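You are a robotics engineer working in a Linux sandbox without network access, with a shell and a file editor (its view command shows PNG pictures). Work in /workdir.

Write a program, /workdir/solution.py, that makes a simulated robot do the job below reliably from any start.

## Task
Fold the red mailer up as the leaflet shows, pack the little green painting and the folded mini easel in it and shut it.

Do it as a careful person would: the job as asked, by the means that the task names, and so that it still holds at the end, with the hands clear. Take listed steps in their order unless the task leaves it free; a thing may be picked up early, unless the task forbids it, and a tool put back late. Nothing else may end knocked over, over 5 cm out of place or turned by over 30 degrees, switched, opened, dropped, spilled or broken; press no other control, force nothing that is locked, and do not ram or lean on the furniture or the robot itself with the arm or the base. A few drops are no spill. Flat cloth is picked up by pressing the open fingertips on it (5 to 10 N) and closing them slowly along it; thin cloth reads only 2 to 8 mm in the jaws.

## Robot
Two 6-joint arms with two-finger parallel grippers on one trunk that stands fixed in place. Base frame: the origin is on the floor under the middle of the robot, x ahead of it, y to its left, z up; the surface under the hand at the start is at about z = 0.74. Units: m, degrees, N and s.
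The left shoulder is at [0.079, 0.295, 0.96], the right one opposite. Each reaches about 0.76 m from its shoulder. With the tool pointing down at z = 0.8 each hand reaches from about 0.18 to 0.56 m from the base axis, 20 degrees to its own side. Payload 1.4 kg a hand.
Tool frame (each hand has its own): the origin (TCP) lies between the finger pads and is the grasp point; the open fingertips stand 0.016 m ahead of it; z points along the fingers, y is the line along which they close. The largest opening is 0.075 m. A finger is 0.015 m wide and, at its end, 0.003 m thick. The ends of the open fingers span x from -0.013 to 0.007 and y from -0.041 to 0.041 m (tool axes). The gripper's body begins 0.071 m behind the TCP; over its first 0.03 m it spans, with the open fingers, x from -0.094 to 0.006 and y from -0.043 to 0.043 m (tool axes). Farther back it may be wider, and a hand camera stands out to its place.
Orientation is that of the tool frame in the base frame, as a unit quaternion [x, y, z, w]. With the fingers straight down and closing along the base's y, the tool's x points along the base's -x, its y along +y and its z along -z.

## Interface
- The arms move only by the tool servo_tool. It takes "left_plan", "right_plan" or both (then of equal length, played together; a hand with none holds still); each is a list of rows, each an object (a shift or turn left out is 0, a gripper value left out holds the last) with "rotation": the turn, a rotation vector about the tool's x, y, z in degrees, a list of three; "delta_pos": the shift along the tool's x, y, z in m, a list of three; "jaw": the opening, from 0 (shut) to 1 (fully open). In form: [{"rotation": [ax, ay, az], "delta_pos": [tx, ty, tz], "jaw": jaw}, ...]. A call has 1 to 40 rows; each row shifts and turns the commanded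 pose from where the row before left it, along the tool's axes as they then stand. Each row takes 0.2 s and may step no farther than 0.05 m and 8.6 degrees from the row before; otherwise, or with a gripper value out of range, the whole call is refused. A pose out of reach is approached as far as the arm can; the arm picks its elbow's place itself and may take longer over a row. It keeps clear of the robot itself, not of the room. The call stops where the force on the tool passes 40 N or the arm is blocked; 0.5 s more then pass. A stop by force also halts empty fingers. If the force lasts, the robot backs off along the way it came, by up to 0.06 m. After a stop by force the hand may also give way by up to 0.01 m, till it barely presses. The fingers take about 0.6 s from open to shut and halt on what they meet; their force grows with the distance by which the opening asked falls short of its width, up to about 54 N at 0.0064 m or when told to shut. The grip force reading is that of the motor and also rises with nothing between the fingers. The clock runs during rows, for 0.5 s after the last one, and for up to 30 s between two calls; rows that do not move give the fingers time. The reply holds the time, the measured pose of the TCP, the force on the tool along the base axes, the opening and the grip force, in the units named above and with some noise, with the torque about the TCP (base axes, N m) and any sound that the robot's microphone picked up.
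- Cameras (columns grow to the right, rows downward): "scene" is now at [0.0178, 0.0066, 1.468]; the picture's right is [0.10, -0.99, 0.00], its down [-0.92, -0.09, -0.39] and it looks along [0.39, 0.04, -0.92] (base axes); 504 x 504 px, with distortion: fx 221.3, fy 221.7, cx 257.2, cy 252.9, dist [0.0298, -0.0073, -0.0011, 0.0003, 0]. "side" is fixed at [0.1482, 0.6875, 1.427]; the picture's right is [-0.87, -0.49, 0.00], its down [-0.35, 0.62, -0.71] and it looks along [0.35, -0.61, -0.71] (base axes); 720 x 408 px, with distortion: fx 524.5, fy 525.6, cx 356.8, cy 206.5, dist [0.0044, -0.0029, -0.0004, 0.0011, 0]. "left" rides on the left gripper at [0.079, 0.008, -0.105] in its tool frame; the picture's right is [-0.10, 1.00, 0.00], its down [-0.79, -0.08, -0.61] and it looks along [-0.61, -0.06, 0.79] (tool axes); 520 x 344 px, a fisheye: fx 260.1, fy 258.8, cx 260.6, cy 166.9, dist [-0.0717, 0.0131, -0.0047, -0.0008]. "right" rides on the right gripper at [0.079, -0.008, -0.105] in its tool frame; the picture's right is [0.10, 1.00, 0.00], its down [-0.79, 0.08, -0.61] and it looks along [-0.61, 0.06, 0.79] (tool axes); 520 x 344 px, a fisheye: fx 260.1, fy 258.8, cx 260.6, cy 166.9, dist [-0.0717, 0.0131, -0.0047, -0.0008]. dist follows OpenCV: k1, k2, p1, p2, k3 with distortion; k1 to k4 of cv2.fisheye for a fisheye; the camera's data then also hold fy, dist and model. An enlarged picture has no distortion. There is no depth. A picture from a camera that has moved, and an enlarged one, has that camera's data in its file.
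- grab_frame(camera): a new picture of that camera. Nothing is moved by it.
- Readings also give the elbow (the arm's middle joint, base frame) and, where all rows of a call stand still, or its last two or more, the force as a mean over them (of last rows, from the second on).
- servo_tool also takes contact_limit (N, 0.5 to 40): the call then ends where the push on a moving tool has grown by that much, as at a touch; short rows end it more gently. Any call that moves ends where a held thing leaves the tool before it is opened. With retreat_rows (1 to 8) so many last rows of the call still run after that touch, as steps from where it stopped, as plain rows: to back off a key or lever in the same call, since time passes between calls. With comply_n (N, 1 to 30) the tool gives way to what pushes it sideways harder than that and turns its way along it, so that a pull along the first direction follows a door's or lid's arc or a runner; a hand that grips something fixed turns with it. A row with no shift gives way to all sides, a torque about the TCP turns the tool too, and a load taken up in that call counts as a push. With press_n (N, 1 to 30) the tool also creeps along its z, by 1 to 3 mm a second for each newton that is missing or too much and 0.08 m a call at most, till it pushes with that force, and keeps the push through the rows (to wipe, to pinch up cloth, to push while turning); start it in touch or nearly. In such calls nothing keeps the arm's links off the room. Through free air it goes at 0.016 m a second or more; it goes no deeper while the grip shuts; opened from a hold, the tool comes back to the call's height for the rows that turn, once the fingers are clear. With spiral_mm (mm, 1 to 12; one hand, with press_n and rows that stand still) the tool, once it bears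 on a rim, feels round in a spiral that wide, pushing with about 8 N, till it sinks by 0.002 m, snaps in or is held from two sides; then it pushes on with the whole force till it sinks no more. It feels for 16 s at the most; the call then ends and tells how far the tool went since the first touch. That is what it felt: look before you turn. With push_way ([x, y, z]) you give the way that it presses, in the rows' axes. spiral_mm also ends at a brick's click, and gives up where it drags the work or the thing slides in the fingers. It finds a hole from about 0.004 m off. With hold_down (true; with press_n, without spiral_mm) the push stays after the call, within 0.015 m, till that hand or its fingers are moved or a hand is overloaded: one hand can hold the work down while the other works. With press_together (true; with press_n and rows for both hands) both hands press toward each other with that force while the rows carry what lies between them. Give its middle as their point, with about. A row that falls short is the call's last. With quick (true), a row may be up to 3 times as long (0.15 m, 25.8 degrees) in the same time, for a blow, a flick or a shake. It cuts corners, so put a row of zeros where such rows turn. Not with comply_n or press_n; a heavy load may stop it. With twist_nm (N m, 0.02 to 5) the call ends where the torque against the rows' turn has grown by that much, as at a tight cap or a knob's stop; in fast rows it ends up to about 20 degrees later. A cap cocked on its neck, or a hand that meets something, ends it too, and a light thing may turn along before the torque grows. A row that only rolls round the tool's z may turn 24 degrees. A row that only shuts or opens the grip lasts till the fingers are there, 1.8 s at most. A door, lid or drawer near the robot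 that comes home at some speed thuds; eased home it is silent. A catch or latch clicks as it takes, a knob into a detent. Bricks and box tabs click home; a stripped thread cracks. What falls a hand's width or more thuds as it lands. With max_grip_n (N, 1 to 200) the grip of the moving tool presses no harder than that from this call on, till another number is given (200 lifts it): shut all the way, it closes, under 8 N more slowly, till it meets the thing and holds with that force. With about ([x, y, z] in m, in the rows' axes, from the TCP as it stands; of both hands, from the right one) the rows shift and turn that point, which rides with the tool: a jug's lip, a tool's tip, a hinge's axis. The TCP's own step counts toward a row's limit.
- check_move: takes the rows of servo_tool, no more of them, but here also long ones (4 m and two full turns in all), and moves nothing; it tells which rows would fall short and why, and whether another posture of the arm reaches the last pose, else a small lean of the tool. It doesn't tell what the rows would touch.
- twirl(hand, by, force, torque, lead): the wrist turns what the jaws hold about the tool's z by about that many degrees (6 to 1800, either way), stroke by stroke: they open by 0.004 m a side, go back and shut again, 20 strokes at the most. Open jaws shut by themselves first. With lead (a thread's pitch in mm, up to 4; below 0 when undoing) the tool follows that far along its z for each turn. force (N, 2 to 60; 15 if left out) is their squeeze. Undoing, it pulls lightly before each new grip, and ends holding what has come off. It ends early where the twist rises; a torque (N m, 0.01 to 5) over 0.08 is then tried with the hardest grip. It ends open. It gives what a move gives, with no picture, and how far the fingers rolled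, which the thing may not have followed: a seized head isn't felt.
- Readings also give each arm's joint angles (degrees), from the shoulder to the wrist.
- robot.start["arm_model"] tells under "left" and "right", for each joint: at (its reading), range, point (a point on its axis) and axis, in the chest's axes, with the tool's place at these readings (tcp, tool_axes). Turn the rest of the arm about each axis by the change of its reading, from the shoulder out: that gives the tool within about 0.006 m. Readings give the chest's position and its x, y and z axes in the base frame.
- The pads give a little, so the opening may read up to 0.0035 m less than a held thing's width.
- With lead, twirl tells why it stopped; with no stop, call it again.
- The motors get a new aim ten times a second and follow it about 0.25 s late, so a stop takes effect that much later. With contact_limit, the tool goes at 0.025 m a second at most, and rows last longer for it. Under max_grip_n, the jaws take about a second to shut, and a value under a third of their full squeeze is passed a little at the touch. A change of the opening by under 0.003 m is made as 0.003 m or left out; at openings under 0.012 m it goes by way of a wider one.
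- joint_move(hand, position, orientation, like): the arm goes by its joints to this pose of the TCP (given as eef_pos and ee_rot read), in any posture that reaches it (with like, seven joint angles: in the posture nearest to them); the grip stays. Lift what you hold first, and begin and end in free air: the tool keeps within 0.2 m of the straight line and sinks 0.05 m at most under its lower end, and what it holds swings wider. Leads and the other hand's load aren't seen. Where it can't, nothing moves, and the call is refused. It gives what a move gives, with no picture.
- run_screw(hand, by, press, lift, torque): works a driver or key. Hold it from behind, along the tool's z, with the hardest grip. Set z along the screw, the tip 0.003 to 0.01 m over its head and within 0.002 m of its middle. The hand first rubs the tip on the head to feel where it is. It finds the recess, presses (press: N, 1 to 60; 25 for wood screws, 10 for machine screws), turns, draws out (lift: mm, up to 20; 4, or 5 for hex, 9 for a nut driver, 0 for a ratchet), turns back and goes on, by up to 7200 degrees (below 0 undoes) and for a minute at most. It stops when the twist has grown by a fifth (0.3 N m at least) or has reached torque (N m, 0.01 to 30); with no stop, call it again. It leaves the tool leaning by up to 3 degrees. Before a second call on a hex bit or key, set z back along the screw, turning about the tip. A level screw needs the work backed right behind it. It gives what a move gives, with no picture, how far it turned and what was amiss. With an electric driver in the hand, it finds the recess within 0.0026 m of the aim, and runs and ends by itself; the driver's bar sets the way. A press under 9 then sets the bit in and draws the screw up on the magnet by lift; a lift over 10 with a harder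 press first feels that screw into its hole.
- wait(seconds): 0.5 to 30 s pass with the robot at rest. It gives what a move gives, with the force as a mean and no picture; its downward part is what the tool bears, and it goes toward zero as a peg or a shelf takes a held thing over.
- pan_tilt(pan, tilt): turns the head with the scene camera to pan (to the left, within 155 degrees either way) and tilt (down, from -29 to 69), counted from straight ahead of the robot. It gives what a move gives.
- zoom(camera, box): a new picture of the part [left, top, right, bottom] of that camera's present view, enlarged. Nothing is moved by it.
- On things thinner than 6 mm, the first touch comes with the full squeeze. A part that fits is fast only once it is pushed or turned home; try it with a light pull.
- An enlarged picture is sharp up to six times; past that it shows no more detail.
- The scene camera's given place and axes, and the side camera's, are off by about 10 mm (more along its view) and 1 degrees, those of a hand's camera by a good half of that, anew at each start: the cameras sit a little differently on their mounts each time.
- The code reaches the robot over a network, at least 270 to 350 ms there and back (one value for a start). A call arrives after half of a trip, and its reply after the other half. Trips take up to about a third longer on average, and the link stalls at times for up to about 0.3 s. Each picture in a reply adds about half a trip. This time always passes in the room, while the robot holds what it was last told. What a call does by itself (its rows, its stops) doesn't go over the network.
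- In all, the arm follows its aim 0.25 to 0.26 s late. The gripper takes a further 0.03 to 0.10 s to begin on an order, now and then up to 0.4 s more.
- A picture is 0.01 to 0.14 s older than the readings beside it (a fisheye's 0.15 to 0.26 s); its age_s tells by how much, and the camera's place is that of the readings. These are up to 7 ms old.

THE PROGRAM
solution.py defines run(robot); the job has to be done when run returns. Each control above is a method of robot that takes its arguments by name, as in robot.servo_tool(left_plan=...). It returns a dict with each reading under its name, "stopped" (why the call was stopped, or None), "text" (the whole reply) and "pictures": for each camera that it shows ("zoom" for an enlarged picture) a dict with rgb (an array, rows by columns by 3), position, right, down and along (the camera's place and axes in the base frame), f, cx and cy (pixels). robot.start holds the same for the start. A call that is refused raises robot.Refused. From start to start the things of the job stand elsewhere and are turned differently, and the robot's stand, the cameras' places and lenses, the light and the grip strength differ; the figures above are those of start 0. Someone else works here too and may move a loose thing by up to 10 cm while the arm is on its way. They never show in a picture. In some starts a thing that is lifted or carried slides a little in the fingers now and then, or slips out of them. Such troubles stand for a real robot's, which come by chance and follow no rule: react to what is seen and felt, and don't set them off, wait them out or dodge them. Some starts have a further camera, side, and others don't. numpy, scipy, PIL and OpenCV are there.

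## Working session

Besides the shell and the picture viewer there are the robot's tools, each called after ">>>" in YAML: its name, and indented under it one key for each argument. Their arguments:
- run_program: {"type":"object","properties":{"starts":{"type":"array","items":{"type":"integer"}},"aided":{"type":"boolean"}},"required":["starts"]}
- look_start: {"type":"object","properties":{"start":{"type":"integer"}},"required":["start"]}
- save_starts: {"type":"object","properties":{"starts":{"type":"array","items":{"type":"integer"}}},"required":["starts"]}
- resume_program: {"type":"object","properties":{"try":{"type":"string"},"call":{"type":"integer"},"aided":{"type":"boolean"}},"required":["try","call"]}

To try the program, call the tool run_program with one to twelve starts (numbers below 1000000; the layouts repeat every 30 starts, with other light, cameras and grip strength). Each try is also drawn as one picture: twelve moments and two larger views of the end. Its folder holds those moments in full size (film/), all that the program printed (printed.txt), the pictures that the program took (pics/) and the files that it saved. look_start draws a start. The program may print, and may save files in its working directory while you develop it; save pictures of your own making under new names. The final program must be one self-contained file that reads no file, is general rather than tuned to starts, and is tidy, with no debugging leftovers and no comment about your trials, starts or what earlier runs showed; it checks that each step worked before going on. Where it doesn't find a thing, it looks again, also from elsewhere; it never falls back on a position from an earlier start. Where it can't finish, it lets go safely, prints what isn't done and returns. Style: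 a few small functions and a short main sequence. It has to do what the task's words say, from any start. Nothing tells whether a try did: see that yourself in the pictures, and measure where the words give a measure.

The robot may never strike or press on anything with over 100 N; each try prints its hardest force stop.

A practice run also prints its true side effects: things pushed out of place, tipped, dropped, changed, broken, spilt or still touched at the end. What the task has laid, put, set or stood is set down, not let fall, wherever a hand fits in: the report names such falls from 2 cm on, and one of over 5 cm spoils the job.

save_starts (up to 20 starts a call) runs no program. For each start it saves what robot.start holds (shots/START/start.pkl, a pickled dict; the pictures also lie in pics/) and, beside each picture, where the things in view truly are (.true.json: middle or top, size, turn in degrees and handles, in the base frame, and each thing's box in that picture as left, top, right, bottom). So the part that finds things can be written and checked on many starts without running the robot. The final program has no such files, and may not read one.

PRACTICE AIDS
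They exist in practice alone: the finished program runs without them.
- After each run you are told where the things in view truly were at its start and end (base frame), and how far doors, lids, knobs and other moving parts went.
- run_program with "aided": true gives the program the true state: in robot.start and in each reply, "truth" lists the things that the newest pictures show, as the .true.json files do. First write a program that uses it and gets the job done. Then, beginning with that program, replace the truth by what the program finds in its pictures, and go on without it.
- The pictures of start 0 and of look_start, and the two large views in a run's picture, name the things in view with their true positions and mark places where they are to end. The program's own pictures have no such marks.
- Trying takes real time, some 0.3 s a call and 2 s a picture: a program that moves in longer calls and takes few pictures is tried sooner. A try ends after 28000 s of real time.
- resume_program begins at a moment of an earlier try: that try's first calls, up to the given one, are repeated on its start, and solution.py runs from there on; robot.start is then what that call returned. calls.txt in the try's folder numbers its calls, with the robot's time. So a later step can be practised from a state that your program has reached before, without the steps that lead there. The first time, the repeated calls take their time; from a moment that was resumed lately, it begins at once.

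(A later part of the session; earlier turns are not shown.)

```bash
cd /workdir; cat src/m_lid.py dev/harness.py dev/g1.py dev/e13.py; cat tmp/k.py
```

```text
# ---------------------------------------------------------------- shutting the lid

def sideways(at, pitch, yaw=0, **more):
    """Fingers that come in from the side, with the camera under them."""
    return goal(at, (-cos(pitch) * cos(yaw), cos(pitch) * sin(yaw), -sin(pitch)), -UP, **more)


def outside(panel, spot, off=0, **angles):
    """A point this far off the outer face of a part of the lid, and the way into that face."""
    at = on(panel, (*spot, -off), back=90, **angles)
    return at, on(panel, (*spot, 1 - off), back=90, **angles) - at


def hold_lid(rig, arm):
    g = sideways((66, 57, 105), 30, gap=40)
    rig.travel({arm: g.backed(95)})
    rig.go(arm, g, pace=15)
    rig.go(arm, g.opened(0), rest=2)
    rig.go(arm, g.opened(0).pushing(-8 * UP))
    require(1 < arm.gap < 5, "the lid is not between the fingers")


def let_go_lid(rig, arm):
    rig.grip(arm, 30)
    rig.go(arm, rig.aim(arm).backed(0), rig.aim(arm).backed(90), pace=15)


def crease_wing(rig, arm):
    """Fold a wing flat on the lid with one finger, and end pinching both with the other behind."""
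    def at(angle, off=1):
        point, inward = outside("right wing", (np.interp(angle, (90, 170), (116, 106)), 167), off, wing=angle)
        gap = min(56, 66 - point[1]) if angle > 90 else 56
        return sideways(point, 26, push=3 * inward * (angle < 130 and off == 1), gap=gap, point=(0, gap / 2 + 1, 0))

    pinch = sideways((56, 54, 102), 25)
    rig.travel({arm: at(0, 18).backed(35)})
    rig.go(arm, at(0, 18), *map(at, range(0, 151, 15)), pinch, pinch.pushing(-8 * UP), rest=2)


def let_go_wing(rig, arm):
    rig.grip(arm, 20)
    rig.go(arm, sideways((56, 54, 102), 25, gap=20), sideways((64, 30, 105), 25, gap=FULL_GAP),
           sideways((100, 30, 120), 28, gap=FULL_GAP), pace=12)


def crease_flap(rig, arm):
    def at(angle, force=7, off=2):
        point, inward = outside("flap", (25, 268), off, flap=angle)
        return sideways(point, 40, 5, push=force * inward)

    rig.travel({arm: at(0, 0, 15).backed(60)})
    rig.go(arm, at(0, 0, 15), at(0, 0), *map(at, range(10, 91, 10)))
    rig.go(arm, at(70, 3), at(45, 0), at(45, 0, 20).backed(60), pace=20)
    rise(rig, arm)


def hold_top(rig, arm):
    """Bear on the top of a side wall, clear of the lid's way."""
    g = sideways((85, -24, 62), 30, gap=36, point=(6, 0, 0))
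    rig.travel({arm: g.backed(40).raised(30)})
    rig.go(arm, g.raised(10), g, pace=8)
    rig.press(arm, g, 22)


def guide(rig, arm, *goals):
    """Go through the goals one by one, making up for how far the fingers trailed at the last."""
    lead = np.zeros(3)
    for g in goals:
        rig.go(arm, g.shifted(lead), pace=8)
        lead = np.clip(lead - 0.8 * (rig.tip(arm) - g.at), -15, 15)


def tuck(rig, arm):
    """Bring the lid down with one finger while the other keeps the flap bent in, then press it home."""
    def hand(at, lean, gap, finger, push):
        R = spin(U * lean)
        return goal(at, R @ (-1, 0, -1), R @ -UP, push, gap, (6, finger * gap / 2, 0))

    def by_flap(lid, flap, force, off=0):
        point, inward = outside("flap", (-15, 262), off, lid=lid, flap=flap)
        return hand(point, np.interp(flap, (60, 116), (5, -12)), 58, 1, force * inward)

    def by_both(lid):
        low, in_flap = outside("flap", (-15, 259), lid=lid, flap=116)
        high, in_lid = outside("lid", (-15, np.interp(lid, (5, 60), (200, 185))), lid=lid)
        span = high - low
        return hand(high, np.degrees(np.arctan2(span[2], span[1])), np.linalg.norm(span), -1, 4 * in_flap + 3 * in_lid)

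    def by_lid(lid, force):
        point, inward = outside("lid", (-15, 185), lid=lid)
        return hand(point, -8, 62, -1, force * inward)

    other, first = rig.other(arm), by_flap(0, rig.angles["flap"], 0, 25)
    rig.travel({arm: first.shifted(130 * U)})
    rig.go(arm, first, pace=30)
    guide(rig, arm, by_flap(0, rig.angles["flap"], 0), by_flap(7, 80, 2), by_flap(5, 100, 3), by_flap(0, 116, 4),
          *map(by_both, (5, 17, 30, 42, 52, 60, 69)))
    rig.go(arm, by_lid(71, 6), pace=6)
    rig.go(other, rig.aim(other).raised(4), rig.aim(other).raised(4).backed(40), pace=8)
    rig.go(arm, by_lid(90, 15), pace=6)
    rise(rig, arm)
    rise(rig, other)
import pickle,glob,os
np.set_printoptions(precision=1,suppress=True,linewidth=200)
TN={'front wall':'front','back wall':'back','lid':'lid','tuck flap':'flap'}
def tname(n):
    n=n[11:];return TN.get(n) or n.replace(' wall top',' top').replace(' wall','').replace('lid wing','wing')
def short(n): return ''.join(w[0] for w in n.split()) if ' ' in n else n
def truth_of(r):
    t=r.get('truth') or []
    if isinstance(t,dict): t=t.get('things',t)
    return {x['name']:x for x in t}
_play=Rig.play
def _p(s,*a,**k):
    n=len(s.heard)
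    try: return _play(s,*a,**k)
    finally:
        for l in s.heard[n:].split('\n'):
            if any(w in l.lower() for w in('reach','stopped in','click','thud','sound','heard','crack','left the')): print('   >>',l[:170])
Rig.play=_p
_take=Rig.take;FMAX={}
def _t(s,r):
    _take(s,r)
    for a in s.arms: a.moment=np.array(r.get(a.name+'_moment',[0,0,0]))*1000;FMAX[a.name[0]]=max(FMAX.get(a.name[0],0),np.linalg.norm(a.force))
    return r
Rig.take=_t
SEEN={}
def real(rig): return type(rig.robot).__name__!='Sim'
def zoom_at(rig,cam,at=(0,20,50),r=190):
    p=rig.cams[cam];C=np.array([p['right'],p['down'],p['along']])@(apply(rig.box,at)-np.array(p['position'])*1000)
    c=C[:2]/C[2]*p['f']+[p['cx'],p['cy']];w=r*p['f']/C[2];h=w*(1 if cam=='scene' else .7)
    return rig.robot.zoom(camera=cam,box=[c[0]-w,c[1]-h,c[0]+w,c[1]+h])
def true_state(rig,reply=None):
    if not real(rig):
        B=rig.robot.body('base');return planar(*B[:2,3],np.degrees(np.arctan2(B[1,0],B[0,0])),740),rig.robot.angles(),0
    T=truth_of(reply or rig.robot.wait(seconds=.5));m=T.get('red mailer')
    A={tname(n):t['now'] for n,t in T.items() if 'now' in t and 'red' in n}
    for w in ('front','back'):
        e=T.get('red mailer right %s ear'%w) or T.get('red mailer left %s ear'%w)
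        if w not in A and e:
            x=np.array(e['axis']);x=x*np.sign(x[2]) if abs(x[2])>.1 else None
            if x is not None: A[w]=np.degrees(np.arctan2(x[2],x@rig.box[:3,1]*(1 if w=='back' else -1)))
    return (planar(*np.array(m['centre'][:2])*1000,m['yaw'],740) if m else rig.box),A,m and m['tilt']
def note(rig,tag,cam=None,**k):
    hs=' '.join('%s%s f%s g%.1f m%.0f'%(a.name[0].upper(),(rig.tip(a)-rig.aim(a).at).round().astype(int),(rig.box[:3,:3].T@a.force*[a.side,1,1]).round().astype(int),a.gap,rig.box[:3,0]@getattr(a,'moment',UP)) for a in rig.arms)
    if not real(rig): return rig.robot.note(tag+(' '+hs if tag[-1]=='*' else ''))
    r=None
    for c in (cam or '').split(): r=zoom_at(rig,c,**k) if c in('scene','side') else rig.robot.grab_frame(camera=c)
    B,A,tilt=true_state(rig,r);D=inverse(rig.box)@(getattr(rig,'W',np.eye(4)) if tilt is not None else np.eye(4))@B
    print(tag,'| box %.0f %.0f y%.0f t%s |'%(*D[:2,3],unspin(D[:3,:3])[2],tilt),' '.join('%s=%.0f'%(short(n),A[n]) for n in CREASES if n in A and abs(A[n]-SEEN.get(n,0))>(.6 if n in("front","back") else 1.5) and not SEEN.update({n:A[n]})),'|',hs)
def true_look(rig):
    B,A,_=true_state(rig,zoom_at(rig,'scene') if real(rig) else None);rig.box=B;rig.angles.update(A)
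def save(rig,tag=''):
    if not real(rig): return
    r=rig.robot.wait(seconds=.5)
    pickle.dump(({k:v for k,v in vars(rig).items() if k not in('robot','left','right','arms')},[dict(vars(a),goal=vars(a.goal)) for a in rig.arms]),open('/workdir/tmp/s2_%s_%s.pkl'%(r['t'],r['right_eef_pos'][0]),'wb'));open('saved.txt','a').write('SAVED %s %s\n'%(tag,r['t']))
def load(robot):
    st=dict(robot.start);s0=pickle.load(open('/workdir/shots/14/start.pkl','rb'))
    class R: start={**s0,**st,**({'pictures':s0['pictures']} if st['t'] else {})}
    rig=Rig(R);rig.robot=robot
    if not real(rig): look(rig);return rig
    if st['t']==0: rig.cams=st['pictures'];return rig
    f=min(sorted(glob.glob('/workdir/tmp/s[t2]_*.pkl'),key=os.path.getmtime)[::-1],key=lambda f:abs(float(f.split('_')[1])-st['t'])+1000*abs(float(f.split('_')[2][:-4])-st['right_eef_pos'][0]))
    S=pickle.load(open(f,'rb'))
    if 'st_' in f:
        rig.box=pose(S['B'][:3,:3],S['B'][:3,3]*1000);rig.cams={'scene':S['sc'],'side':S['side']}
        for a in rig.arms: a.offsets=np.degrees(S['dq'][a.name]);a.shift=S['db'][a.name]*1000;a.anchor();T=S['cmd'][a.name];a.command=pose(T[:3,:3],T[:3,3]*1000)
    else:
        vars(rig).update(S[0])
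        for a,v in zip(rig.arms,S[1]): a.effort=1.;vars(a).update(v);a.goal=Goal(**a.goal)
    return rig
def log(*a,**k): print(*[round(float(x),2) if isinstance(x,(float,np.floating)) else x for x in a],**k)
def true_look(rig,tag=''):
    if not real(rig):
        B,A,_=true_state(rig);rig.box=B;rig.angles.update(A);return
    z=rig.robot.zoom;got=[]
    class P:
        def zoom(s,**k): got.append(z(**k));return got[-1]
    rob,rig.robot=rig.robot,P();v=rig.overhead(apply(rig.box,(0,130,0)),275);rig.robot=rob
    B,A,tilt=true_state(rig,got[0]);before=rig.box,dict(rig.angles)
    if tilt is not None: rig.box=rig.W@B
    rig.angles.update(A);rig.looks=getattr(rig,'looks',0)+1
    v.rgb=v.rgb.astype('u1');pickle.dump((tag,vars(v),before,(rig.box,dict(rig.angles),tilt),[vars(a) for a in rig.arms if 0],[a.true_pose() for a in rig.arms]),open('look_%02d.pkl'%rig.looks,'wb'))
    D=inverse(before[0])@rig.box
    print(tag,'| box %.0f %.0f y%.0f t%s |'%(*D[:2,3],yaw_of(D),tilt),' '.join('%s=%.0f'%(short(n),A[n]) for n in A if abs(A[n]-before[1][n])>2.5),'| g %.1f %.1f f %.0f %.0f'%(rig.right.gap,rig.left.gap,FMAX.pop('r',0),FMAX.pop('l',0)))
def run(robot):
    rig=Rig(robot);L,R=rig.left,rig.right;rig.cams=robot.start['pictures']
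    find_blank(rig);rig.cams['scene']=rig.head
    calibrate_arms(rig);rig.table=survey_table(rig);log('table',*rig.table,(rig.box-true_state(rig)[0])[:2,3]);save(rig,'cal')
    for item,y in ((PAINTING,-420),(EASEL,-330)):
        for k in range(2):
            try: put_aside(rig,item,(max(400,rig.table[0]+70),y));break
            except Failed as e: print('FAILED',e);rig.play({R:[replace(R.goal.raised(80),gap=75)]},15);park(rig,R)
    save(rig,'aside');rig.table=survey_table(rig);log(*rig.table);drag_blank(rig,work_place(rig,500));save(rig,'room')
    calibrate_arms(rig);rig.W=rig.box@inverse(true_state(rig)[0])
    rise(rig,L,R);save(rig,'cal2')
    def again(rig):
        if rig.box[0,3]>441: park(rig,L,R);drag_blank(rig,work_place(rig));rise(rig,L,R)
    S=[(crease_ear,R,-1),(crease_ear,L,-1),(again,),(crease_ear,R,1),(crease_ear,L,1),(curl_side,L),(crease_wall,R,1),(crease_wall,R,-1),(curl_side,R),(hold_down,L,45,15),(pinch_front,R),(rise,L),(hold_ears,L),(let_go_front,R),(raise_side,R),(roll_side,R),(seat_side,R),(hold_side,R),(rise,L),(raise_side,L),(roll_side,L),(seat_side,L),(rise,L),(let_go_side,R),(park,R),(pack,PAINTING),(pack,EASEL),(rise,R),(hold_lid,L),(crease_wing,R),(let_go_lid,L),(crease_wing,L),(let_go_wing,R),(crease_flap,R),(hold_top,R),(let_go_wing,L),(tuck,L)]
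    try:
        for f,*a in S:
            f(rig,*a)
            if f in(again,hold_down): continue
            true_look(rig,f.__name__);save(rig,f.__name__)
            if np.linalg.norm((rig.box-work_place(rig))[:2,3])>90 or abs(yaw_of(rig.box)+90)>30: raise Failed('astray')
    except Failed as e: print('FAILED',f.__name__,e)
def side(rig,A):
    c=A.name;push_ears(rig,A);note(rig,'pushed',c);raise_side(rig,A);note(rig,'up',c);rig.heard='';require(SEEN['front']>80,'front fell')
    for a in (60,105,150):
        rig.go(A,*map(rolling,range(a-45 if a==60 else a-30,a+1,15)),pace=12);note(rig,'%d*'%a,c)
    rig.go(A,straddle(64, 10, 26), straddle(74, 13, 16), straddle(84, 16, 0), rest=4);note(rig,'pinch*',c);save(rig,'pinch')
    for grip,F in ((7,14),(3,14),(14,24)):
        if 'click' in rig.heard: break
        rig.go(A, side_grip(17, 0).pushing(-F * UP));rig.grip(A, 0, grip);note(rig,'light',c)
        rig.go(A, side_grip(14, 0).pushing(-F * UP), pace=3);note(rig,'drag',c)
        rig.go(A,side_grip(14,0));rig.grip(A,12);note(rig,'g12',c);rig.go(A,side_grip(20,12));rig.grip(A,0)
    rig.grip(A,24);rig.go(A,side_grip(75,24));note(rig,'open',c)
    require('click' in rig.heard,'no click')
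    rig.go(A, side_grip(75, 4), pace=15, rest=1)
    rig.go(A, side_grip(65, 4), pace=6)
    rig.press(A, side_grip(64, 4), 25, pace=6, rest=2);note(rig,'pressed',c)
    rig.go(A, side_grip(65, 4), side_grip(80, 4), pace=15)
def run(robot):
    rig=load(robot);L,R=rig.left,rig.right
    try:
        rig.go(R,front_grip(88,20,120),pace=30);rig.go(R,front_grip(88,20),front_grip(88,0),front_grip(88,0).pushing(-10*UP),rest=2)
        rise(rig,L);true_look(rig);hold_ears(rig,L);note(rig,'hold','left');let_go_front(rig,R);note(rig,'let go','left');require(SEEN['front']>80,'fell')
        ease_back(rig,L,2.5);note(rig,'eased','left');true_look(rig)
        side(rig,R);hold_side(rig,R);rise(rig,L);true_look(rig);side(rig,L);rise(rig,L);let_go_side(rig,R);true_look(rig);save(rig,'tray')
    except Failed as e: print('FAILED',e)
exec(open('dev/v.py').read())
exec(open('dev/kin.py').read())
require=lambda *a:0;ELBOW,ARMS=42,15
HOLD=lambda v:(-.6,0,-1);TILT=(0,0,.27);FLAPWAY=(40,-5)
ALL=lambda L,R:[(crease_ear,a,e) for a in (R,L) for e in (1,-1)]+[(curl_side,L),(crease_wall,R,1),(crease_wall,R,-1),(curl_side,R),(hold_down,L,45,15),(pinch_front,R),(rise,L),(hold_ears,L),(let_go_front,R),(push_ears,R),(raise_side,R),(roll_side,R),(seat_side,R),(hold_side,R),(rise,L),(push_ears,L),(raise_side,L),(roll_side,L),(seat_side,L),(rise,L),(let_go_side,R),(hold_lid,L),(crease_wing,R),(let_go_lid,L),(crease_wing,L),(let_go_wing,R),(crease_flap,R),(hold_top,R),(let_go_wing,L),(tuck,L)]
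log=lambda *a:0
def check(box,seq=ALL,below=0):
    s=Sim();rig=Rig(s);s.attach(rig);L,R=rig.left,rig.right;rig.box=planar(*box,740);rig.angles.update(front=44,back=35,flap=55)
    park(rig,L,R);rise(rig,L,R)
    for f,*a in seq(L,R):
        s.step=f.__name__+(str(a[1]) if len(a)==2 and type(a[1])==int else '')
        try: f(rig,*a)
        except Failed as e: print(s.step,e);s.attach(rig)
    return s.report(below)
if len(sys.argv)>1:
    for b in eval(sys.argv[1]): print(b,check(b))
```

```bash
cd /workdir; cat src/e_cam.py src/f_track.py src/g_items.py src/h_survey.py src/i_goods.py src/j_drag.py
```

```text
# ---------------------------------------------------------------- pictures

TABLE = 740.0


class View:
    """A picture, with the lens and the pose of the camera that took it."""

    def __init__(self, picture, correction=np.eye(4)):
        self.lens, self.rgb = picture, picture["rgb"].astype(np.float32)
        R = Rotation.from_matrix(np.array([picture[k] for k in ("right", "down", "along")]).T).as_matrix()
        self.pose = correction @ pose(R, np.array(picture["position"]) * 1000)

    def pixels(self, points, camera=None):
        local = apply(inverse(self.pose if camera is None else camera), points)
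        x, y = np.moveaxis(local[..., :2] / local[..., 2:].clip(1), -1, 0)
        r2, k = x * x + y * y + 1e-12, self.lens.get("dist", [0] * 5)
        if self.lens.get("model") == "fisheye":
            angle = np.arctan(np.sqrt(r2))
            gain = angle * np.polyval([*k[::-1], 1], angle ** 2) / np.sqrt(r2)
        else:
            gain = np.polyval([k[1], k[0], 1], r2.clip(0, 3))
        f = self.lens["f"]
        return np.stack([x * gain * f + self.lens["cx"], y * gain * self.lens.get("fy", f) + self.lens["cy"]], -1)

    def colours(self, pixels):
        """The colours at an array of pixels; black outside the picture."""
        return cv2.remap(self.rgb, pixels.astype(np.float32), None, cv2.INTER_LINEAR)

    def plan(self, grid):
        return self.colours(self.pixels(grid))

    def shadow(self, points):
        """The outline of the part of the table that a convex body hides from the camera."""
        eye = self.pose[:3, 3]
        rays = points - eye
        return cv2.convexHull(np.float32(eye + rays * (TABLE - eye[2]) / rays[:, 2:])[:, :2].copy())[:, 0]


def level_grid(centre, half, step, height=0.0):
    """Points of a level square: rows along the base's x, columns along its y."""
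    x, y = np.mgrid[-half:half + step:step, -half:half + step:step]
    return np.stack([x + centre[0], y + centre[1], 0 * x + TABLE + height], -1)


def redness(rgb):
    return (rgb[..., 0] - rgb[..., 1]) / (rgb[..., 0] + rgb[..., 1] + 10)


# ---------------------------------------------------------------- seeing the mailer

def panel_sides(panel):
    return zip(panel.outline, np.roll(panel.outline, -1, 0))


def rim_samples():
    """Points along all panels' outlines: panel number, place, outward normal, whether cut."""
    rows = []
    for number, (name, panel) in enumerate(PANELS.items()):
        creases = [PANELS[n] for n in CREASES if name in (n, PANELS[n].parent)]
        for a, b in panel_sides(panel):
            along = unit(b - a)
            outward = np.array([along[1], -along[0]])
            cut = all(np.abs((np.array([a, b]) - c.pivot) @ c.outward).max() > 0.1 for c in creases)
            rows += [(number, (*(a + s * along + outward * (not cut)), CARD / 2), (*outward, 0), cut)
                     for s in np.arange(3, np.linalg.norm(b - a) - 2.5, 4)]
    return [np.array(column) for column in zip(*rows)]


def panel_fences():
    """Half-planes that bound each panel, padded to one length."""
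    fences = np.tile([0.0, 0.0, -1.0], (len(PANELS), 12, 1))
    for fence, panel in zip(fences, PANELS.values()):
        sides = ConvexHull(panel.outline).equations
        fence[:len(sides)] = sides
    return fences


RIM_PANEL, RIM_AT, RIM_OUTWARD, RIM_CUT = rim_samples()
FENCES = panel_fences()


def panel_poses(box, angles):
    return box @ np.array(list(folded(angles).values()))


def carried(poses, points):
    return np.einsum("nij,nj->ni", poses[:, :3, :3], points) + poses[:, :3, 3]


def first_hit(poses, eye, points, skip):
    """How far short of each point the ray from the eye first meets a panel; -inf for none."""
    rays, lengths = unit(points - eye), np.linalg.norm(points - eye, axis=1)
    short = np.full(len(points), -np.inf)
    for number, (T, fence) in enumerate(zip(poses, FENCES)):
        origin, heading = apply(inverse(T), eye), rays @ T[:3, :3]
        distance = -origin[2] / (heading[:, 2] + 1e-9)
        crossing = origin[:2] + distance[:, None] * heading[:, :2]
        hit = (crossing @ fence[:, :2].T + fence[:, 2] < 0).all(1) & (skip != number) & (distance > 0)
        short[hit] = np.maximum(short, lengths - distance)[hit]
    return short


def find_edges(view, poses, reach):
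    """Match the rim points at which red should end with such edges, `reach` pixels around.

    Gives a function from panel poses and camera pose to the misses, and the number sought."""
    eye, T = view.pose[:3, 3], poses[RIM_PANEL]
    sight, outward = unit(eye - carried(T, RIM_AT)), carried(T, RIM_OUTWARD) - T[:, :3, 3]
    facing = np.sum(sight * T[:, :3, 2], 1)
    local = RIM_AT + np.sign(facing)[:, None] * UP * CARD / 2
    points = carried(T, local)
    beyond = points + 4 * unit(np.cross(sight, np.cross(outward, T[:, :3, 2]))) * np.sign(facing)[:, None]
    shows = np.isinf(first_hit(poses, eye, beyond, RIM_PANEL)) | RIM_CUT & (np.sum(sight * outward, 1) > 0.45)
    at = view.pixels(points)
    seen = shows & (first_hit(poses, eye, points, RIM_PANEL) < 1)
    seen &= ((at > 5) & (at < np.array(view.rgb.shape[1::-1]) - 6)).all(1)
    if not seen.any():
        return lambda *_: np.zeros(0), 0
    tangent = unit(view.pixels(points + np.cross(outward, T[:, :3, 2])) - at)
    normal = tangent[:, ::-1] * [1, -1]
    normal *= np.sign(np.sum(normal * (view.pixels(beyond) - at), 1))[:, None]
    offset, found = red_ends(view, at[seen], normal[seen], reach)
    keep = np.flatnonzero(seen)[found]
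    edge = at[keep] + normal[keep] * offset[found, None]

    def misses(poses, camera=None):
        return np.sum((view.pixels(carried(poses[RIM_PANEL[keep]], local[keep]), camera) - edge) * normal[keep], 1)

    return misses, seen.sum()


def red_ends(view, at, normal, reach):
    """How far along each normal red gives way to something lighter, and whether it does."""
    steps = np.arange(-reach - 2.5, reach + 2.6, 0.5)
    rgb = view.colours(at[:, None] + normal[:, None] * steps[:, None])
    red, rows = redness(rgb), np.arange(len(at))[:, None]
    fall = (red[:, 2:-8] - red[:, 8:-2]) * (red[:, :-10] > 0.25) * (rgb[:, 8:-2, 1] > 1.1 * rgb[:, 2:-8, 1])
    best = np.argmax(fall * (1 - 0.4 * np.abs(steps[5:-5]) / reach), 1)[:, None]
    window = best + np.arange(11)
    slope = np.clip(-np.diff((rgb[..., 0] - rgb[..., 1])[rows, window]), 1e-3, None) ** 2
    return np.sum(slope * (steps[window[:, 1:]] - 0.25), 1) / slope.sum(1), fall[rows, best][:, 0] > 0.13


def nudge(x):
    return pose(spin(x[3:6]), x[:3])


def support(view, box, angles, within=1.5):
    """How many rim points are seen where they should be, and how many were sought."""
    poses = panel_poses(box, angles)
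    misses, sought = find_edges(view, poses, within + 1)
    return np.sum(1 / (1 + (misses(poses) / within) ** 4)), sought


def fit_camera(view, box, angles):
    """Correct the pose of the view's camera by a mailer whose place is given."""
    poses = panel_poses(box, angles)
    for reach in (24, 16, 8, 4, 2):
        misses = find_edges(view, poses, reach)[0]
        fit = least_squares(lambda x: np.r_[misses(poses, view.pose @ nudge(x)), x[:3] / 30, x[3:] / 5],
                            np.zeros(6), loss="cauchy", f_scale=reach / 4)
        view.pose = view.pose @ nudge(fit.x)


def fit_mailer(view, box, angles, reaches, slack):
    """Refine the box's pose, and the angles that have a slack (in degrees)."""
    start = box, dict(angles)

    def state(x):
        turned = {name: start[1][name] + change for name, change in zip(slack, x[3:])}
        return start[0] @ planar(*x[:3]), {**start[1], **turned}

    x, spread = np.zeros(3 + len(slack)), np.r_[60, 60, 30, list(slack.values())]
    for reach in reaches:
        misses = find_edges(view, panel_poses(*state(x)), reach)[0]

        def residuals(x):
            miss = misses(panel_poses(*state(x)))
            return np.r_[miss / np.hypot(reach / 3, miss), x / spread]

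        x = least_squares(residuals, x, method="lm", ftol=1e-3).x
    return state(x)


def scan_crease(view, box, angles, name, tried):
    """The angle of one crease that the picture bears out best."""
    def merit(angle):
        found, sought = support(view, box, {**angles, name: angle}, 2.5)
        return found - 0.3 * sought

    return max(tried, key=merit)


def best_match(evidence, grid, shape, yaws, rim=0):
    """The score, place and yaw at which polygons, given by shape(yaw), cover the most evidence.

    With a rim (mm), evidence that close around them counts against the place."""
    step, best = grid[1, 0, 0] - grid[0, 0, 0], (-np.inf,)
    for yaw in yaws:
        polygons = [p[:, 1::-1] / step for p in shape(yaw)]
        half = int(max(np.abs(p).max() for p in polygons) + rim / step) + 2
        mask = np.zeros((2 * half + 1,) * 2, np.float32)
        for p in polygons:
            cv2.fillPoly(mask, [np.int32((p + half) * 16)], 1, shift=4)
        around = cv2.dilate(mask, cv2.getStructuringElement(cv2.MORPH_ELLIPSE, (2 * int(rim / step) + 1,) * 2)) - mask
        score = cv2.filter2D(evidence, -1, (mask - around / 2) / mask.sum(), borderType=cv2.BORDER_CONSTANT)
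        if score.max() > best[0]:
            best = score.max(), grid[np.unravel_index(score.argmax(), score.shape)], yaw
    return best


def search_mailer(view, near, angles, yaws):
    """A rough pose for the mailer, from where the picture is red."""
    grid = level_grid(near, 520, 4)
    rgb = view.plan(grid)
    evidence = np.where(redness(rgb) > 0.27, 1, np.where(rgb[..., 1] > 90, -1, -0.2)).astype(np.float32)

    def shadow(yaw):
        for T, panel in zip(panel_poses(planar(*near[:2], yaw, TABLE), angles), PANELS.values()):
            yield view.shadow(apply(T, np.insert(panel.outline, 2, CARD / 2, 1))) - near[:2]

    score, place, yaw = best_match(evidence, grid, shadow, yaws)
    return planar(*place[:2], yaw, TABLE), score


# ---------------------------------------------------------------- seeing the table and the goods

def tint(rgb):
    """Logarithms of red over green and of green over blue: a colour cast only shifts them."""
    return -np.diff(np.log(rgb + 8))


def table_tint(view, box):
    """The tint of the green table around the flat blank."""
    rgb = view.plan(level_grid(apply(box, BLANK_MIDDLE), 230, 4))
    tints = tint(rgb[(redness(rgb) < 0.15) & (rgb[..., 1] > 80)])
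    return np.median(tints[tints @ [1, -1] <= np.percentile(tints @ [1, -1], 60)], 0)


def lime(red, yellow):
    return ramp(yellow, 0.08, 0.35) * ramp(red, 0.36, 0.26)


def wood(red, yellow):
    return ramp(yellow, 0.02, 0.14) * ramp(red, 0.15, 0.3) * ramp(red, 0.85, 0.65) * ramp(yellow - red, 0.35, 0.15)


def bar(a, b, width, bottom, top):
    """The corners of a level bar from a to b."""
    side = unit(np.subtract(b, a))[::-1] * [width / 2, -width / 2]
    return np.array([(*(end + s * side), z) for end in (a, b) for s in (1, -1) for z in (bottom, top)])


@dataclass
class Item:
    """A thing to pack. Its length lies along its own x; it is gripped across, `waist` from its middle."""
    name: str
    colour: callable
    bars: list
    waist: float
    width: float
    berth: float

    def find(self, view, table, centre, half):
        """Its pose on the table within a square, or None."""
        def shadows(yaw):
            return [view.shadow(apply(planar(*centre[:2], yaw, TABLE), b)) - centre[:2] for b in self.bars]

        for half in (half, 110):
            grid = level_grid(centre, half, max(1, half / 150))
            rgb = view.plan(grid)
            evidence = self.colour(*np.moveaxis(tint(rgb) - table, -1, 0)) * ramp(rgb[..., 1], 40, 70)
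            score, centre, yaw = best_match(evidence.astype(np.float32), grid, shadows, range(0, 360, 4), rim=7)
        self.score = score
        return planar(*centre[:2], yaw, TABLE) if score > 0.33 else None


PAINTING = Item("painting", lime, [bar((-37.5, 0), (37.5, 0), 52, 0, 17)], 0, 52, 30)
EASEL = Item("easel", wood, [bar((-45, 17.5), (45, 8), 7, 0, 9), bar((-45, -17.5), (45, -8), 7, 0, 9),
                             bar((-42, 0), (42, 0), 7, 0, 9), bar((-23, -24), (-23, 24), 7, 9, 18),
                             bar((23, -14), (23, 14), 7, 9, 15)], 8, 30, -34)


# ---------------------------------------------------------------- taking stock

FINGER_ENDS = np.array([[5.2, -38.5, 15.5], [5.2, 38.5, 15.5]])
VIEWPOINTS = [goal(at, z, x, gap=FULL_GAP) for at, z, x in (
    ((150, 40, 140), (-1.6, 0, -1), (1, 0, 0)), ((0, -30, 125), (-0.3, 0.3, -1), (1, 0.6, 0)),
    ((20, 0, 125), (0, 0.1, -1), (1, -0.3, 0)), ((40, 70, 120), (0, 0.2, -1), (0.5, -1, 0)),
    ((0, 80, 120), (-0.5, 0.3, -1), (0, -1, 0)), ((20, 0, 120), (0, 0.75, -1), (0, -1, 0)),
    ((70, 0, 125), (0, 0, -1), (0, -1, 0)), ((60, 40, 120), (-0.5, 0, -1), (-1, -1, 0)))]
WORK_PLACE = planar(400, 10, -91, TABLE)


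def park(rig, *arms):
    rig.fly({arm: goal((270, -380 * arm.side, 960), x=(-1, 0, 0), gap=FULL_GAP) for arm in arms})


def find_blank(rig):
    """Find the flat blank, and learn from it how the head's camera is off."""
    park(rig, *rig.arms)
    for pan, tilt in ((-5, 62), (25, 55), (-30, 55)):
        rig.robot.pan_tilt(pan=pan, tilt=tilt)
        rig.head = rig.picture("scene")
        box, score = search_mailer(View(rig.head), WORK_PLACE[:3, 3], rig.angles, range(0, 360, 4))
        if score > 0.5:
            view = rig.overhead(apply(box, BLANK_MIDDLE), 260)
            rig.box, given = fit_mailer(view, box, rig.angles, (16, 8), {})[0], view.pose
            fit_camera(view, rig.box, rig.angles)
            rig.correction, rig.tints["scene"] = view.pose @ inverse(given), table_tint(view, rig.box)
            return
    raise Failed("the mailer is nowhere to be seen")


def find_finger_ends(views, mount):
    """Pixels of the open fingers' ends: the tips of what is dark in all of a hand's views."""
    light = np.median([view.rgb.max(2) for view in views], 0)
    for end in FINGER_ENDS:
        at, behind = views[0].pixels([end, end - (4, 0, 20)], mount)
        grid = np.moveaxis(np.mgrid[-40:40:0.25, -40:40:0.25], 0, -1) + at
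        patch = cv2.remap(light, grid.astype(np.float32), None, cv2.INTER_LINEAR)
        _, labels, stats, _ = cv2.connectedComponentsWithStats(np.uint8(patch < np.percentile(patch, [2, 60]).mean()))
        dark = grid[labels == 1 + stats[1:, cv2.CC_STAT_AREA].argmax()]
        ahead = dark @ unit(at - behind)
        yield dark[ahead > ahead.max() - 1.5].mean(0)


def calibrate(rig, arm):
    """Learn the errors of an arm's readings and of its camera's mount from views of the blank."""
    shoulder, usual, middle = arm.points[0], apply(WORK_PLACE, BLANK_MIDDLE), apply(rig.box, BLANK_MIDDLE)
    frame = pose(p=shoulder) @ planar(0, 0, arm.bearing(middle) - arm.bearing(usual)) @ pose(p=-shoulder) @ WORK_PLACE
    views, shots = [], []
    for g in VIEWPOINTS:
        rig.fly({arm: mirrored(g, arm.side).moved(frame)}, rest=2)
        views.append(rig.hand_view(arm))
        fit_camera(views[-1], rig.box, rig.angles)
        found, sought = support(views[-1], rig.box, rig.angles, 1)

        if found > max(80, 0.45 * sought):
            shots.append((arm.q, views[-1]))
    park(rig, arm)
    if len(shots) < 3:
        raise Failed(f"the {arm.name} hand's camera does not make out the mailer")
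    ends, mount = np.array(list(find_finger_ends(views, arm.mount))), arm.mount

    def residuals(x):
        arm.mount, arm.offsets, arm.shift = mount @ nudge(x[:6]), x[6:12], x[12:]
        misses = [inverse(arm.true_pose(q)) @ view.pose @ inverse(arm.mount) for q, view in shots]
        return np.concatenate([np.r_[apply(miss, TIP) - TIP, 4 * unspin(miss[:3, :3])] for miss in misses] + [
            (views[0].pixels(FINGER_ENDS, arm.mount) - ends).ravel(), x / [7, 7, 12, 1, 1, 1, 1, 1, 1, 3, 3, 3, 15, 15, 4]])

    fit = least_squares(residuals, np.zeros(15))
    residuals(fit.x)
    0 and log('cal', len(shots), fit.x[6:], fit.fun[:-19].std())
    rig.tints[arm.name] = np.median([table_tint(view, rig.box) for _, view in shots], 0)


def calibrate_arms(rig):
    """Calibrate both arms, and put the error that they share down to the head's camera."""
    for arm in rig.arms:
        calibrate(rig, arm)
    back = pose(p=-np.mean([arm.shift for arm in rig.arms], 0) * [1, 1, 0])
    rig.box, rig.correction = back @ rig.box, back @ rig.correction
    for arm in rig.arms:
        arm.shift = apply(back, arm.shift)
        arm.anchor()
        rig.reset(arm)


def look(rig, lost=False):
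    """Find the mailer anew."""
    view = rig.overhead(apply(rig.box, BLANK_MIDDLE), 380)
    box = search_mailer(view, rig.box[:3, 3], rig.angles, yaw_of(rig.box) + np.arange(-72, 73, 4))[0]
    rig.box = fit_mailer(view, box, rig.angles, (12, 6, 3), {})[0]


# ---------------------------------------------------------------- moving the goods

def reaching(at, pitch, heading, **more):
    """Fingers pitched down along a heading, with the camera under them and their lowest corner at `at`."""
    z = cos(pitch) * cos(heading), cos(pitch) * sin(heading), -sin(pitch)
    return goal(at, z, -UP, point=(6, 0, 0), **more)


def locate(rig, item):
    """Where an item lies, seen from the head or else from the right hand."""
    arm = rig.right
    for heading in (None, 30, 0, -30):
        if heading is None:
            centre, half, camera = (480, -130), 370, "scene"
            view = rig.overhead(centre, half)
        else:
            centre, half, camera = arm.points[0][:2] + 480 * np.array([cos(heading), sin(heading)]), 240, arm.name
            rig.fly({arm: reaching((*centre, TABLE + 260), 70, heading, gap=FULL_GAP)}, rest=2)
            view = rig.hand_view(arm)
        place = item.find(view, rig.tints[camera], centre, half)
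        if place is not None:
            return place
    raise Failed(f"the {item.name} is nowhere to be seen")


def hovering(arm, g):
    return replace(g, at=g.at + 70 * UP - 15 * unit((g.at - arm.points[0]) * [1, 1, 0]))


def plan_grasp(arm, item, place):
    """The squarest grip within reach on an item lying there, and how far short of its middle that is."""
    radial = arm.bearing(place[:3, 3])
    along = radial + wrap(yaw_of(place) - radial, 180)
    waist = -item.waist * cos(along - yaw_of(place))
    ways = [(abs(askew) + abs(short - waist) + abs(53 - pitch) / 4, askew, short, pitch)
            for askew in range(-50, 51, 10) for short in (waist, 14, 23, 32) for pitch in (53, 48, 65, 80)]
    for _, askew, short, pitch in sorted(ways):
        g = reaching(place[:3, 3] - short * np.array([cos(along), sin(along), 0]), pitch, along + askew, gap=FULL_GAP)
        if arm.reaches(g, hovering(arm, g)):
            return g, short
    raise Failed(f"the {item.name} lies out of reach")


def pick(rig, item):
    """Take an item up in the right hand, just clear of the table."""
    arm = rig.right
    place = locate(rig, item)
    0 and log(item.name, 'scene', place[:2, 3], round(yaw_of(place)), round(item.score, 2))
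    for _ in range(3):
        rig.fly({arm: hovering(arm, plan_grasp(arm, item, place)[0])}, rest=2)
        expected, place = place, item.find(rig.hand_view(arm), rig.tints[arm.name], place[:3, 3], 130)
        if place is None:
            raise Failed(f"the {item.name} is no longer where it was")
        if np.linalg.norm((place - expected)[:3, 3]) < 15:
            break
    g, short = plan_grasp(arm, item, place)
    rig.play({arm: [g.raised(35), g.raised(3), g.pushing(-UP)]}, 10)
    rig.grip(arm, 0, 25)
    log('gap', arm.gap, arm.force[2], end=' ')
    rig.play({arm: [arm.goal.raised(22)]}, 8)
    check_held(arm, item)
    return g, short


def check_held(arm, item):
    if arm.gap < item.width / 2:
        raise Failed(f"the {item.name} is not in the hand")


def set_down(rig, item, g):
    """Lower the held item till it rests, and draw the fingers up off it."""
    arm = rig.right
    rig.play({arm: [g.raised(8), replace(g, push=-3 * UP)]}, 10)
    check_held(arm, item)
    0 and log('down', arm.gap, arm.force, apply(arm.true_pose(), TIP) - g.at)
    rig.grip(arm, min(FULL_GAP, arm.gap + 10))
    rig.play({arm: [arm.goal.raised(90)]}, 15)


def put_aside(rig, item, spot):
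    arm = rig.right
    g = pick(rig, item)[0]
    g = reaching((*spot, TABLE), np.degrees(np.arcsin(-g.R[2, 2])), arm.bearing(spot))
    rig.fly({arm: g.raised(22)})
    set_down(rig, item, g)
    park(rig, arm)


def pack(rig, item):
    arm = rig.right
    short = pick(rig, item)[1]
    g = reaching((item.berth, 1 - short, CARD), 53, 90).moved(rig.box)
    rig.fly({arm: replace(g, at=apply(rig.box, (150, 1, 28)))})
    rig.play({arm: [replace(g, at=apply(rig.box, (135, 1, 80))), g.raised(74)]}, 25)
    check_held(arm, item)
    set_down(rig, item, g)
    park(rig, arm)


# ---------------------------------------------------------------- making room

def survey_table(rig):
    """How far from the robot the table begins, and where it stops being free behind the blank."""
    grid = level_grid((500, WORK_PLACE[1, 3]), 380, 4)[:, 65:-65]
    rgb = rig.overhead(grid.mean((0, 1)), 380).plan(grid)
    bare = np.linalg.norm(tint(cv2.blur(rgb, (3, 3))) - rig.tints["scene"], axis=-1) < 0.1
    free = cv2.medianBlur(np.uint8(bare | (redness(rgb) > 0.1)), 7).mean(1) > 0.85
    blocked, middle = grid[~free, 0, 0], apply(rig.box, BLANK_MIDDLE)[0]
    return blocked[blocked < middle - 120].max(initial=0), blocked[blocked > middle + 120].min(initial=900)


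def work_place(rig, farthest=430):
    """Where the mailer is to lie: within both hands' reach, and as far as can be on the free table."""
    near, far = rig.table
    place = WORK_PLACE.copy()
    place[0, 3] = np.clip(max(min(place[0, 3], far - 300), near + 108), 380, farthest)
    return place


def trail(box, handle, shift, turn):
    """The way to pull a point of the blank for it to trail toward a shift and turn, and what is left."""
    points, middle = [apply(box, handle)], apply(box, BLANK_MIDDLE)
    for _ in range(8):
        lever = np.cross(UP, points[-1] - middle)
        step = shift + np.radians(turn) * lever
        step /= max(1, np.linalg.norm(step) / 18)
        turned = lever @ step / (GYRATION ** 2 + lever @ lever)
        moved = step - turned * lever
        middle, shift, turn = middle + moved, shift - moved, turn - np.degrees(turned)
        points.append(points[-1] + step)
    return points, np.hypot(np.linalg.norm(shift), GYRATION * np.radians(turn))


def plan_drag(rig, shift, turn, weight):
    """The arm and the goals of the best pull within reach."""
    flat = [panel for name, panel in PANELS.items() if folded(rig.angles)[name][2, 2] > cos(15)]
    handles = [BLANK_MIDDLE + CARD * UP + 25 * unit(shift) @ rig.box[:3, :3]]
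    handles += [(*(panel.outline.min(0) + panel.outline.max(0)) / 2, CARD) for panel in flat]
    for points, _ in sorted((trail(rig.box, handle, shift, turn) for handle in handles), key=lambda way: way[1]):
        push = 3 * unit(points[-1] - points[0]) - weight * UP
        for arm in sorted(rig.arms, key=lambda arm: np.linalg.norm(points[-1] - arm.points[1])):
            goals = [reaching(point, 78, arm.bearing(point), push=push) for point in points]
            if np.min(points, 0)[0] > rig.table[0] + 30 and arm.reaches(goals[0].raised(70), goals[-1].raised(70), *goals):
                return arm, goals
    raise Failed("the mailer lies out of reach")


def drag_blank(rig, place):
    """Slide the blank to its place under the fingertips: first along, then round."""
    weight, before = 8, np.inf
    for _ in range(20):
        look(rig, lost=True)
        shift, turn = apply(place, BLANK_MIDDLE) - apply(rig.box, BLANK_MIDDLE), wrap(yaw_of(place) - yaw_of(rig.box))
        if np.linalg.norm(shift / (10, 16, 1)) < 1 and abs(turn) < 3.5:
            return
        left = np.hypot(np.linalg.norm(shift), GYRATION * np.radians(turn))
        weight, before = min(14, weight + 2 * (left > 0.85 * before)), left
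        arm, goals = plan_drag(rig, 1.25 * shift, 1.25 * turn * (np.linalg.norm(shift) < 70), weight)
        rig.fly({arm: goals[0].raised(70)})
        rig.play({arm: [goals[0].raised(6), replace(goals[0], push=-weight * UP)]}, 12)
        rig.play({arm: goals}, 20)
        log(f'{arm.name[0]}{weight}:{left:.0f}', end=' ')
        rig.play({arm: [goals[-1].raised(70)]}, 20)
        park(rig, arm)
    raise Failed("the mailer does not slide to where both hands can fold it")
```

```bash
cd /workdir; ls runs | tail -30; ls runs/086_start5 runs/086_start5/film; cat dev/kin.py dev/v.py dev/t1.py tmp/t2.py
```

```text
066_start1
066_start10
066_start17
066_start4
066_start5
066_start9
067_start5
068_start14
069_start14
070_start1
070_start10
070_start17
070_start4
070_start5
071_start5
072_start5
073_start5
074_start5
075_start5
076_start5
077_start5
078_start5
079_start5
080_start5
081_start5
082_start5
083_start5
084_start5
085_start5
086_start5
runs/086_start5:
calls.txt
film
film.png
look_13.pkl
pics
printed.txt
solution.py

runs/086_start5/film:
00_639s.png
01_639s.png
02_639s.png
03_674s.png
04_674s.png
05_674s.png
06_674s.png
07_674s.png
08_674s.png
09_678s.png
10_678s.png
11_678s.png
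class Sim:
    """kinematics only: records margins of the commanded path"""
    class Refused(Exception): pass
    def __init__(s):
        s.start=pickle.load(open('/workdir/shots/14/start.pkl','rb'));s.M={};s.step=''
    def attach(s,rig):
        s.rig=rig;s.cmd={a.name:a.command for a in rig.arms};s.q={a.name:a.solve(a.command,a.aimed)[0] for a in rig.arms}
    def put(s,k,v,at=None):
        k=s.step,k
        if v<s.M.get(k,(1e9,))[0]: s.M[k]=v,at
    def reply(s):
        r={'stopped':None,'text':''}
        for a in s.rig.arms:
            q=a.aimed-a.offsets;T=a.chain(q)[0];h=a.name
            r.update({h+'_eef_pos':T[:3,3]/1000,h+'_ee_rot':Rotation.from_matrix(T[:3,:3]).as_quat(),h+'_joint angles':np.insert(q,2,0),h+'_finger_gap':a.goal.gap/1000,h+'_force':np.zeros(3),h+'_moment':np.zeros(3)})
        return r
    def wait(s,**k): return s.reply()
    joint_move=wait
    def servo_tool(s,left_plan=None,right_plan=None,**k):
        t=np.linspace(0,1,9)[:,None];r=np.repeat([62,62,50,50],9);P=dict(left=left_plan,right=right_plan);at=None
        for i in range(len(left_plan or right_plan)):
            for a in s.rig.arms:
                h=a.name
                if not P[h] or 'rotation' not in P[h][i]: continue
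                w=P[h][i];s.cmd[h]=s.cmd[h]@pose(spin(w['rotation']),np.array(w['delta_pos'])*1000);q0=s.q[h];q=s.q[h]=a.solve(s.cmd[h],s.q[h])[0]
                at=tuple(int(x) for x in apply(inverse(s.rig.box)@s.cmd[h],TIP));m=np.abs(q-a.limits).min(0)
                s.put(h[0]+'J%d'%(JOINTS[m.argmin()]+1),m.min()-4,at);s.put(h[0]+'elbow',q[2]-ELBOW,at)
                s.put(h[0]+'stand',np.linalg.norm(((s.cmd[h]@a.mount)[[0,2],3]-STAND_EDGE).clip(0))-75,at)
                s.put(h[0]+'row',min(8.3-np.linalg.norm(w['rotation']),49-1000*np.linalg.norm(w['delta_pos']),25-np.abs(q-q0).max()),at)
            Q=[np.vstack([p[i]*(1-t)+p[i+1]*t for i in (1,2,3,4)]) for p in [a.chain(s.q[a.name])[2] for a in s.rig.arms]]
            s.put('arms',(np.linalg.norm(Q[0][:,None]-Q[1][None],axis=2)-r[:,None]-r[None]).min()-ARMS,at)
        return s.reply()
    def report(s,below=0): return ' '.join('%s.%s=%.0f%s'%(*k,v[0],str(v[1]).replace(' ','')) for k,v in s.M.items() if v[0]<below)
ELBOW,ARMS=37,5
import pickle,json,glob,sys,time,re
for f in sorted(glob.glob('/workdir/src/*.py')): exec(compile(open(f).read(),f,'exec'))
np.set_printoptions(precision=1,suppress=True,linewidth=200)
def shot(k):
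    st=pickle.load(open(f'/workdir/shots/{k}/start.pkl','rb'));T={}
    for f in glob.glob(f'/workdir/shots/{k}/pics/*.true.json'):
        t=json.load(open(f));t=t.get('things',t) if isinstance(t,dict) else t
        T.update({x['name']:x for x in t})
    return st,T
def show(ims,cols,out='/workdir/tmp/a.png'):
    ims=[np.clip(i,0,255).astype('u1') for i in ims];ims+=[ims[0]*0]*(-len(ims)%cols)
    cv2.imwrite(out,np.vstack([np.hstack(ims[i:i+cols]) for i in range(0,len(ims),cols)])[...,::-1])
def label(im,t):
    im=np.ascontiguousarray(np.clip(im,0,255).astype('u1'));cv2.putText(im,str(t),(3,14),0,.5,(0,0,255),1);return im
def pic(f):
    d=json.load(open(f[:-4]+'.json'));d=d.get('camera',d) if isinstance(d.get('camera'),dict) else d;d['rgb']=cv2.imread(f)[...,::-1];return d
def overlay(v,box,angles,k=1):
    im=cv2.resize(v.rgb,None,fx=k,fy=k).clip(0,255).astype('u1')
    for T,p in zip(panel_poses(box,angles),PANELS.values()):
        o=np.vstack([np.linspace(a,b,6) for a,b in panel_sides(p)])
        cv2.polylines(im,[np.int32(((v.pixels(apply(T,np.insert(o,2,1.4,1)))+.5)*k-.5)*16)],True,(0,255,255),1,cv2.LINE_AA,4)
    return im
FLAT=dict.fromkeys(CREASES,0.)
def sub(f,a,b):
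    s=open(f).read();assert a in s,(f,a);open(f,'w').write(s.replace(a,b))
def old_rig(k,t):
    class R: start=shot(k%30)[0]
    rig=Rig(R);rig.nominal={a.name:a.mount for a in rig.arms}
    S=pickle.load(open(sorted(glob.glob(f'/workdir/tmp/s2_{t}_*'))[-1],'rb'));vars(rig).update(S[0])
    for a,v in zip(rig.arms,S[1]): vars(a).update(v)
    return rig
def hand_pic(rig,f):
    a=rig.right if 'right' in f else rig.left;v=View(pic(f))
    q=a.solve(v.pose@inverse(rig.nominal[a.name]),np.array((0,40,100,45,90,0.)))[0];v.pose=a.true_pose(q)@a.mount;return v
import sys;sys.path.insert(0,'/workdir/dev')
exec(open('/workdir/dev/sim.py').read())
def mk(box=(400,10,-91),angles={},**k):
    s=Sim(box,angles,**k);rig=Rig(s);s.wait(.5);true_look(rig);rig.take(s.wait(.1));return s,rig,rig.left,rig.right
EARS={f'{a} {b} ear':92 for a in('left','right') for b in('front','back')}
exec(open('dev/t1.py').read());exec(open('dev/e13.py').read())
s,rig,L,R=mk(angles={**EARS,'left inner':11,'right inner':11},items=False,mu=.7)
rise(rig,L,R)
go=Rig.go
def g2(r,a,*g,**k):
    go(r,a,*g,**k)
    if len(g)>5: s.note('..*')
Rig.go=g2
for f,*a in [(crease_wall,L,1),(crease_wall,L,-1),(hold_down,L,45,15),(pinch_front,R),(rise,L),(hold_ears,L),(let_go_front,R),(ease_back,L,2.5),(push_ears,R),(raise_side,R)]:
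    try: f(rig,*a)
    except Failed as e: print(e)
    true_look(rig);s.note(f.__name__,f in(hold_ears,push_ears));print(L.q)
s.film()
```

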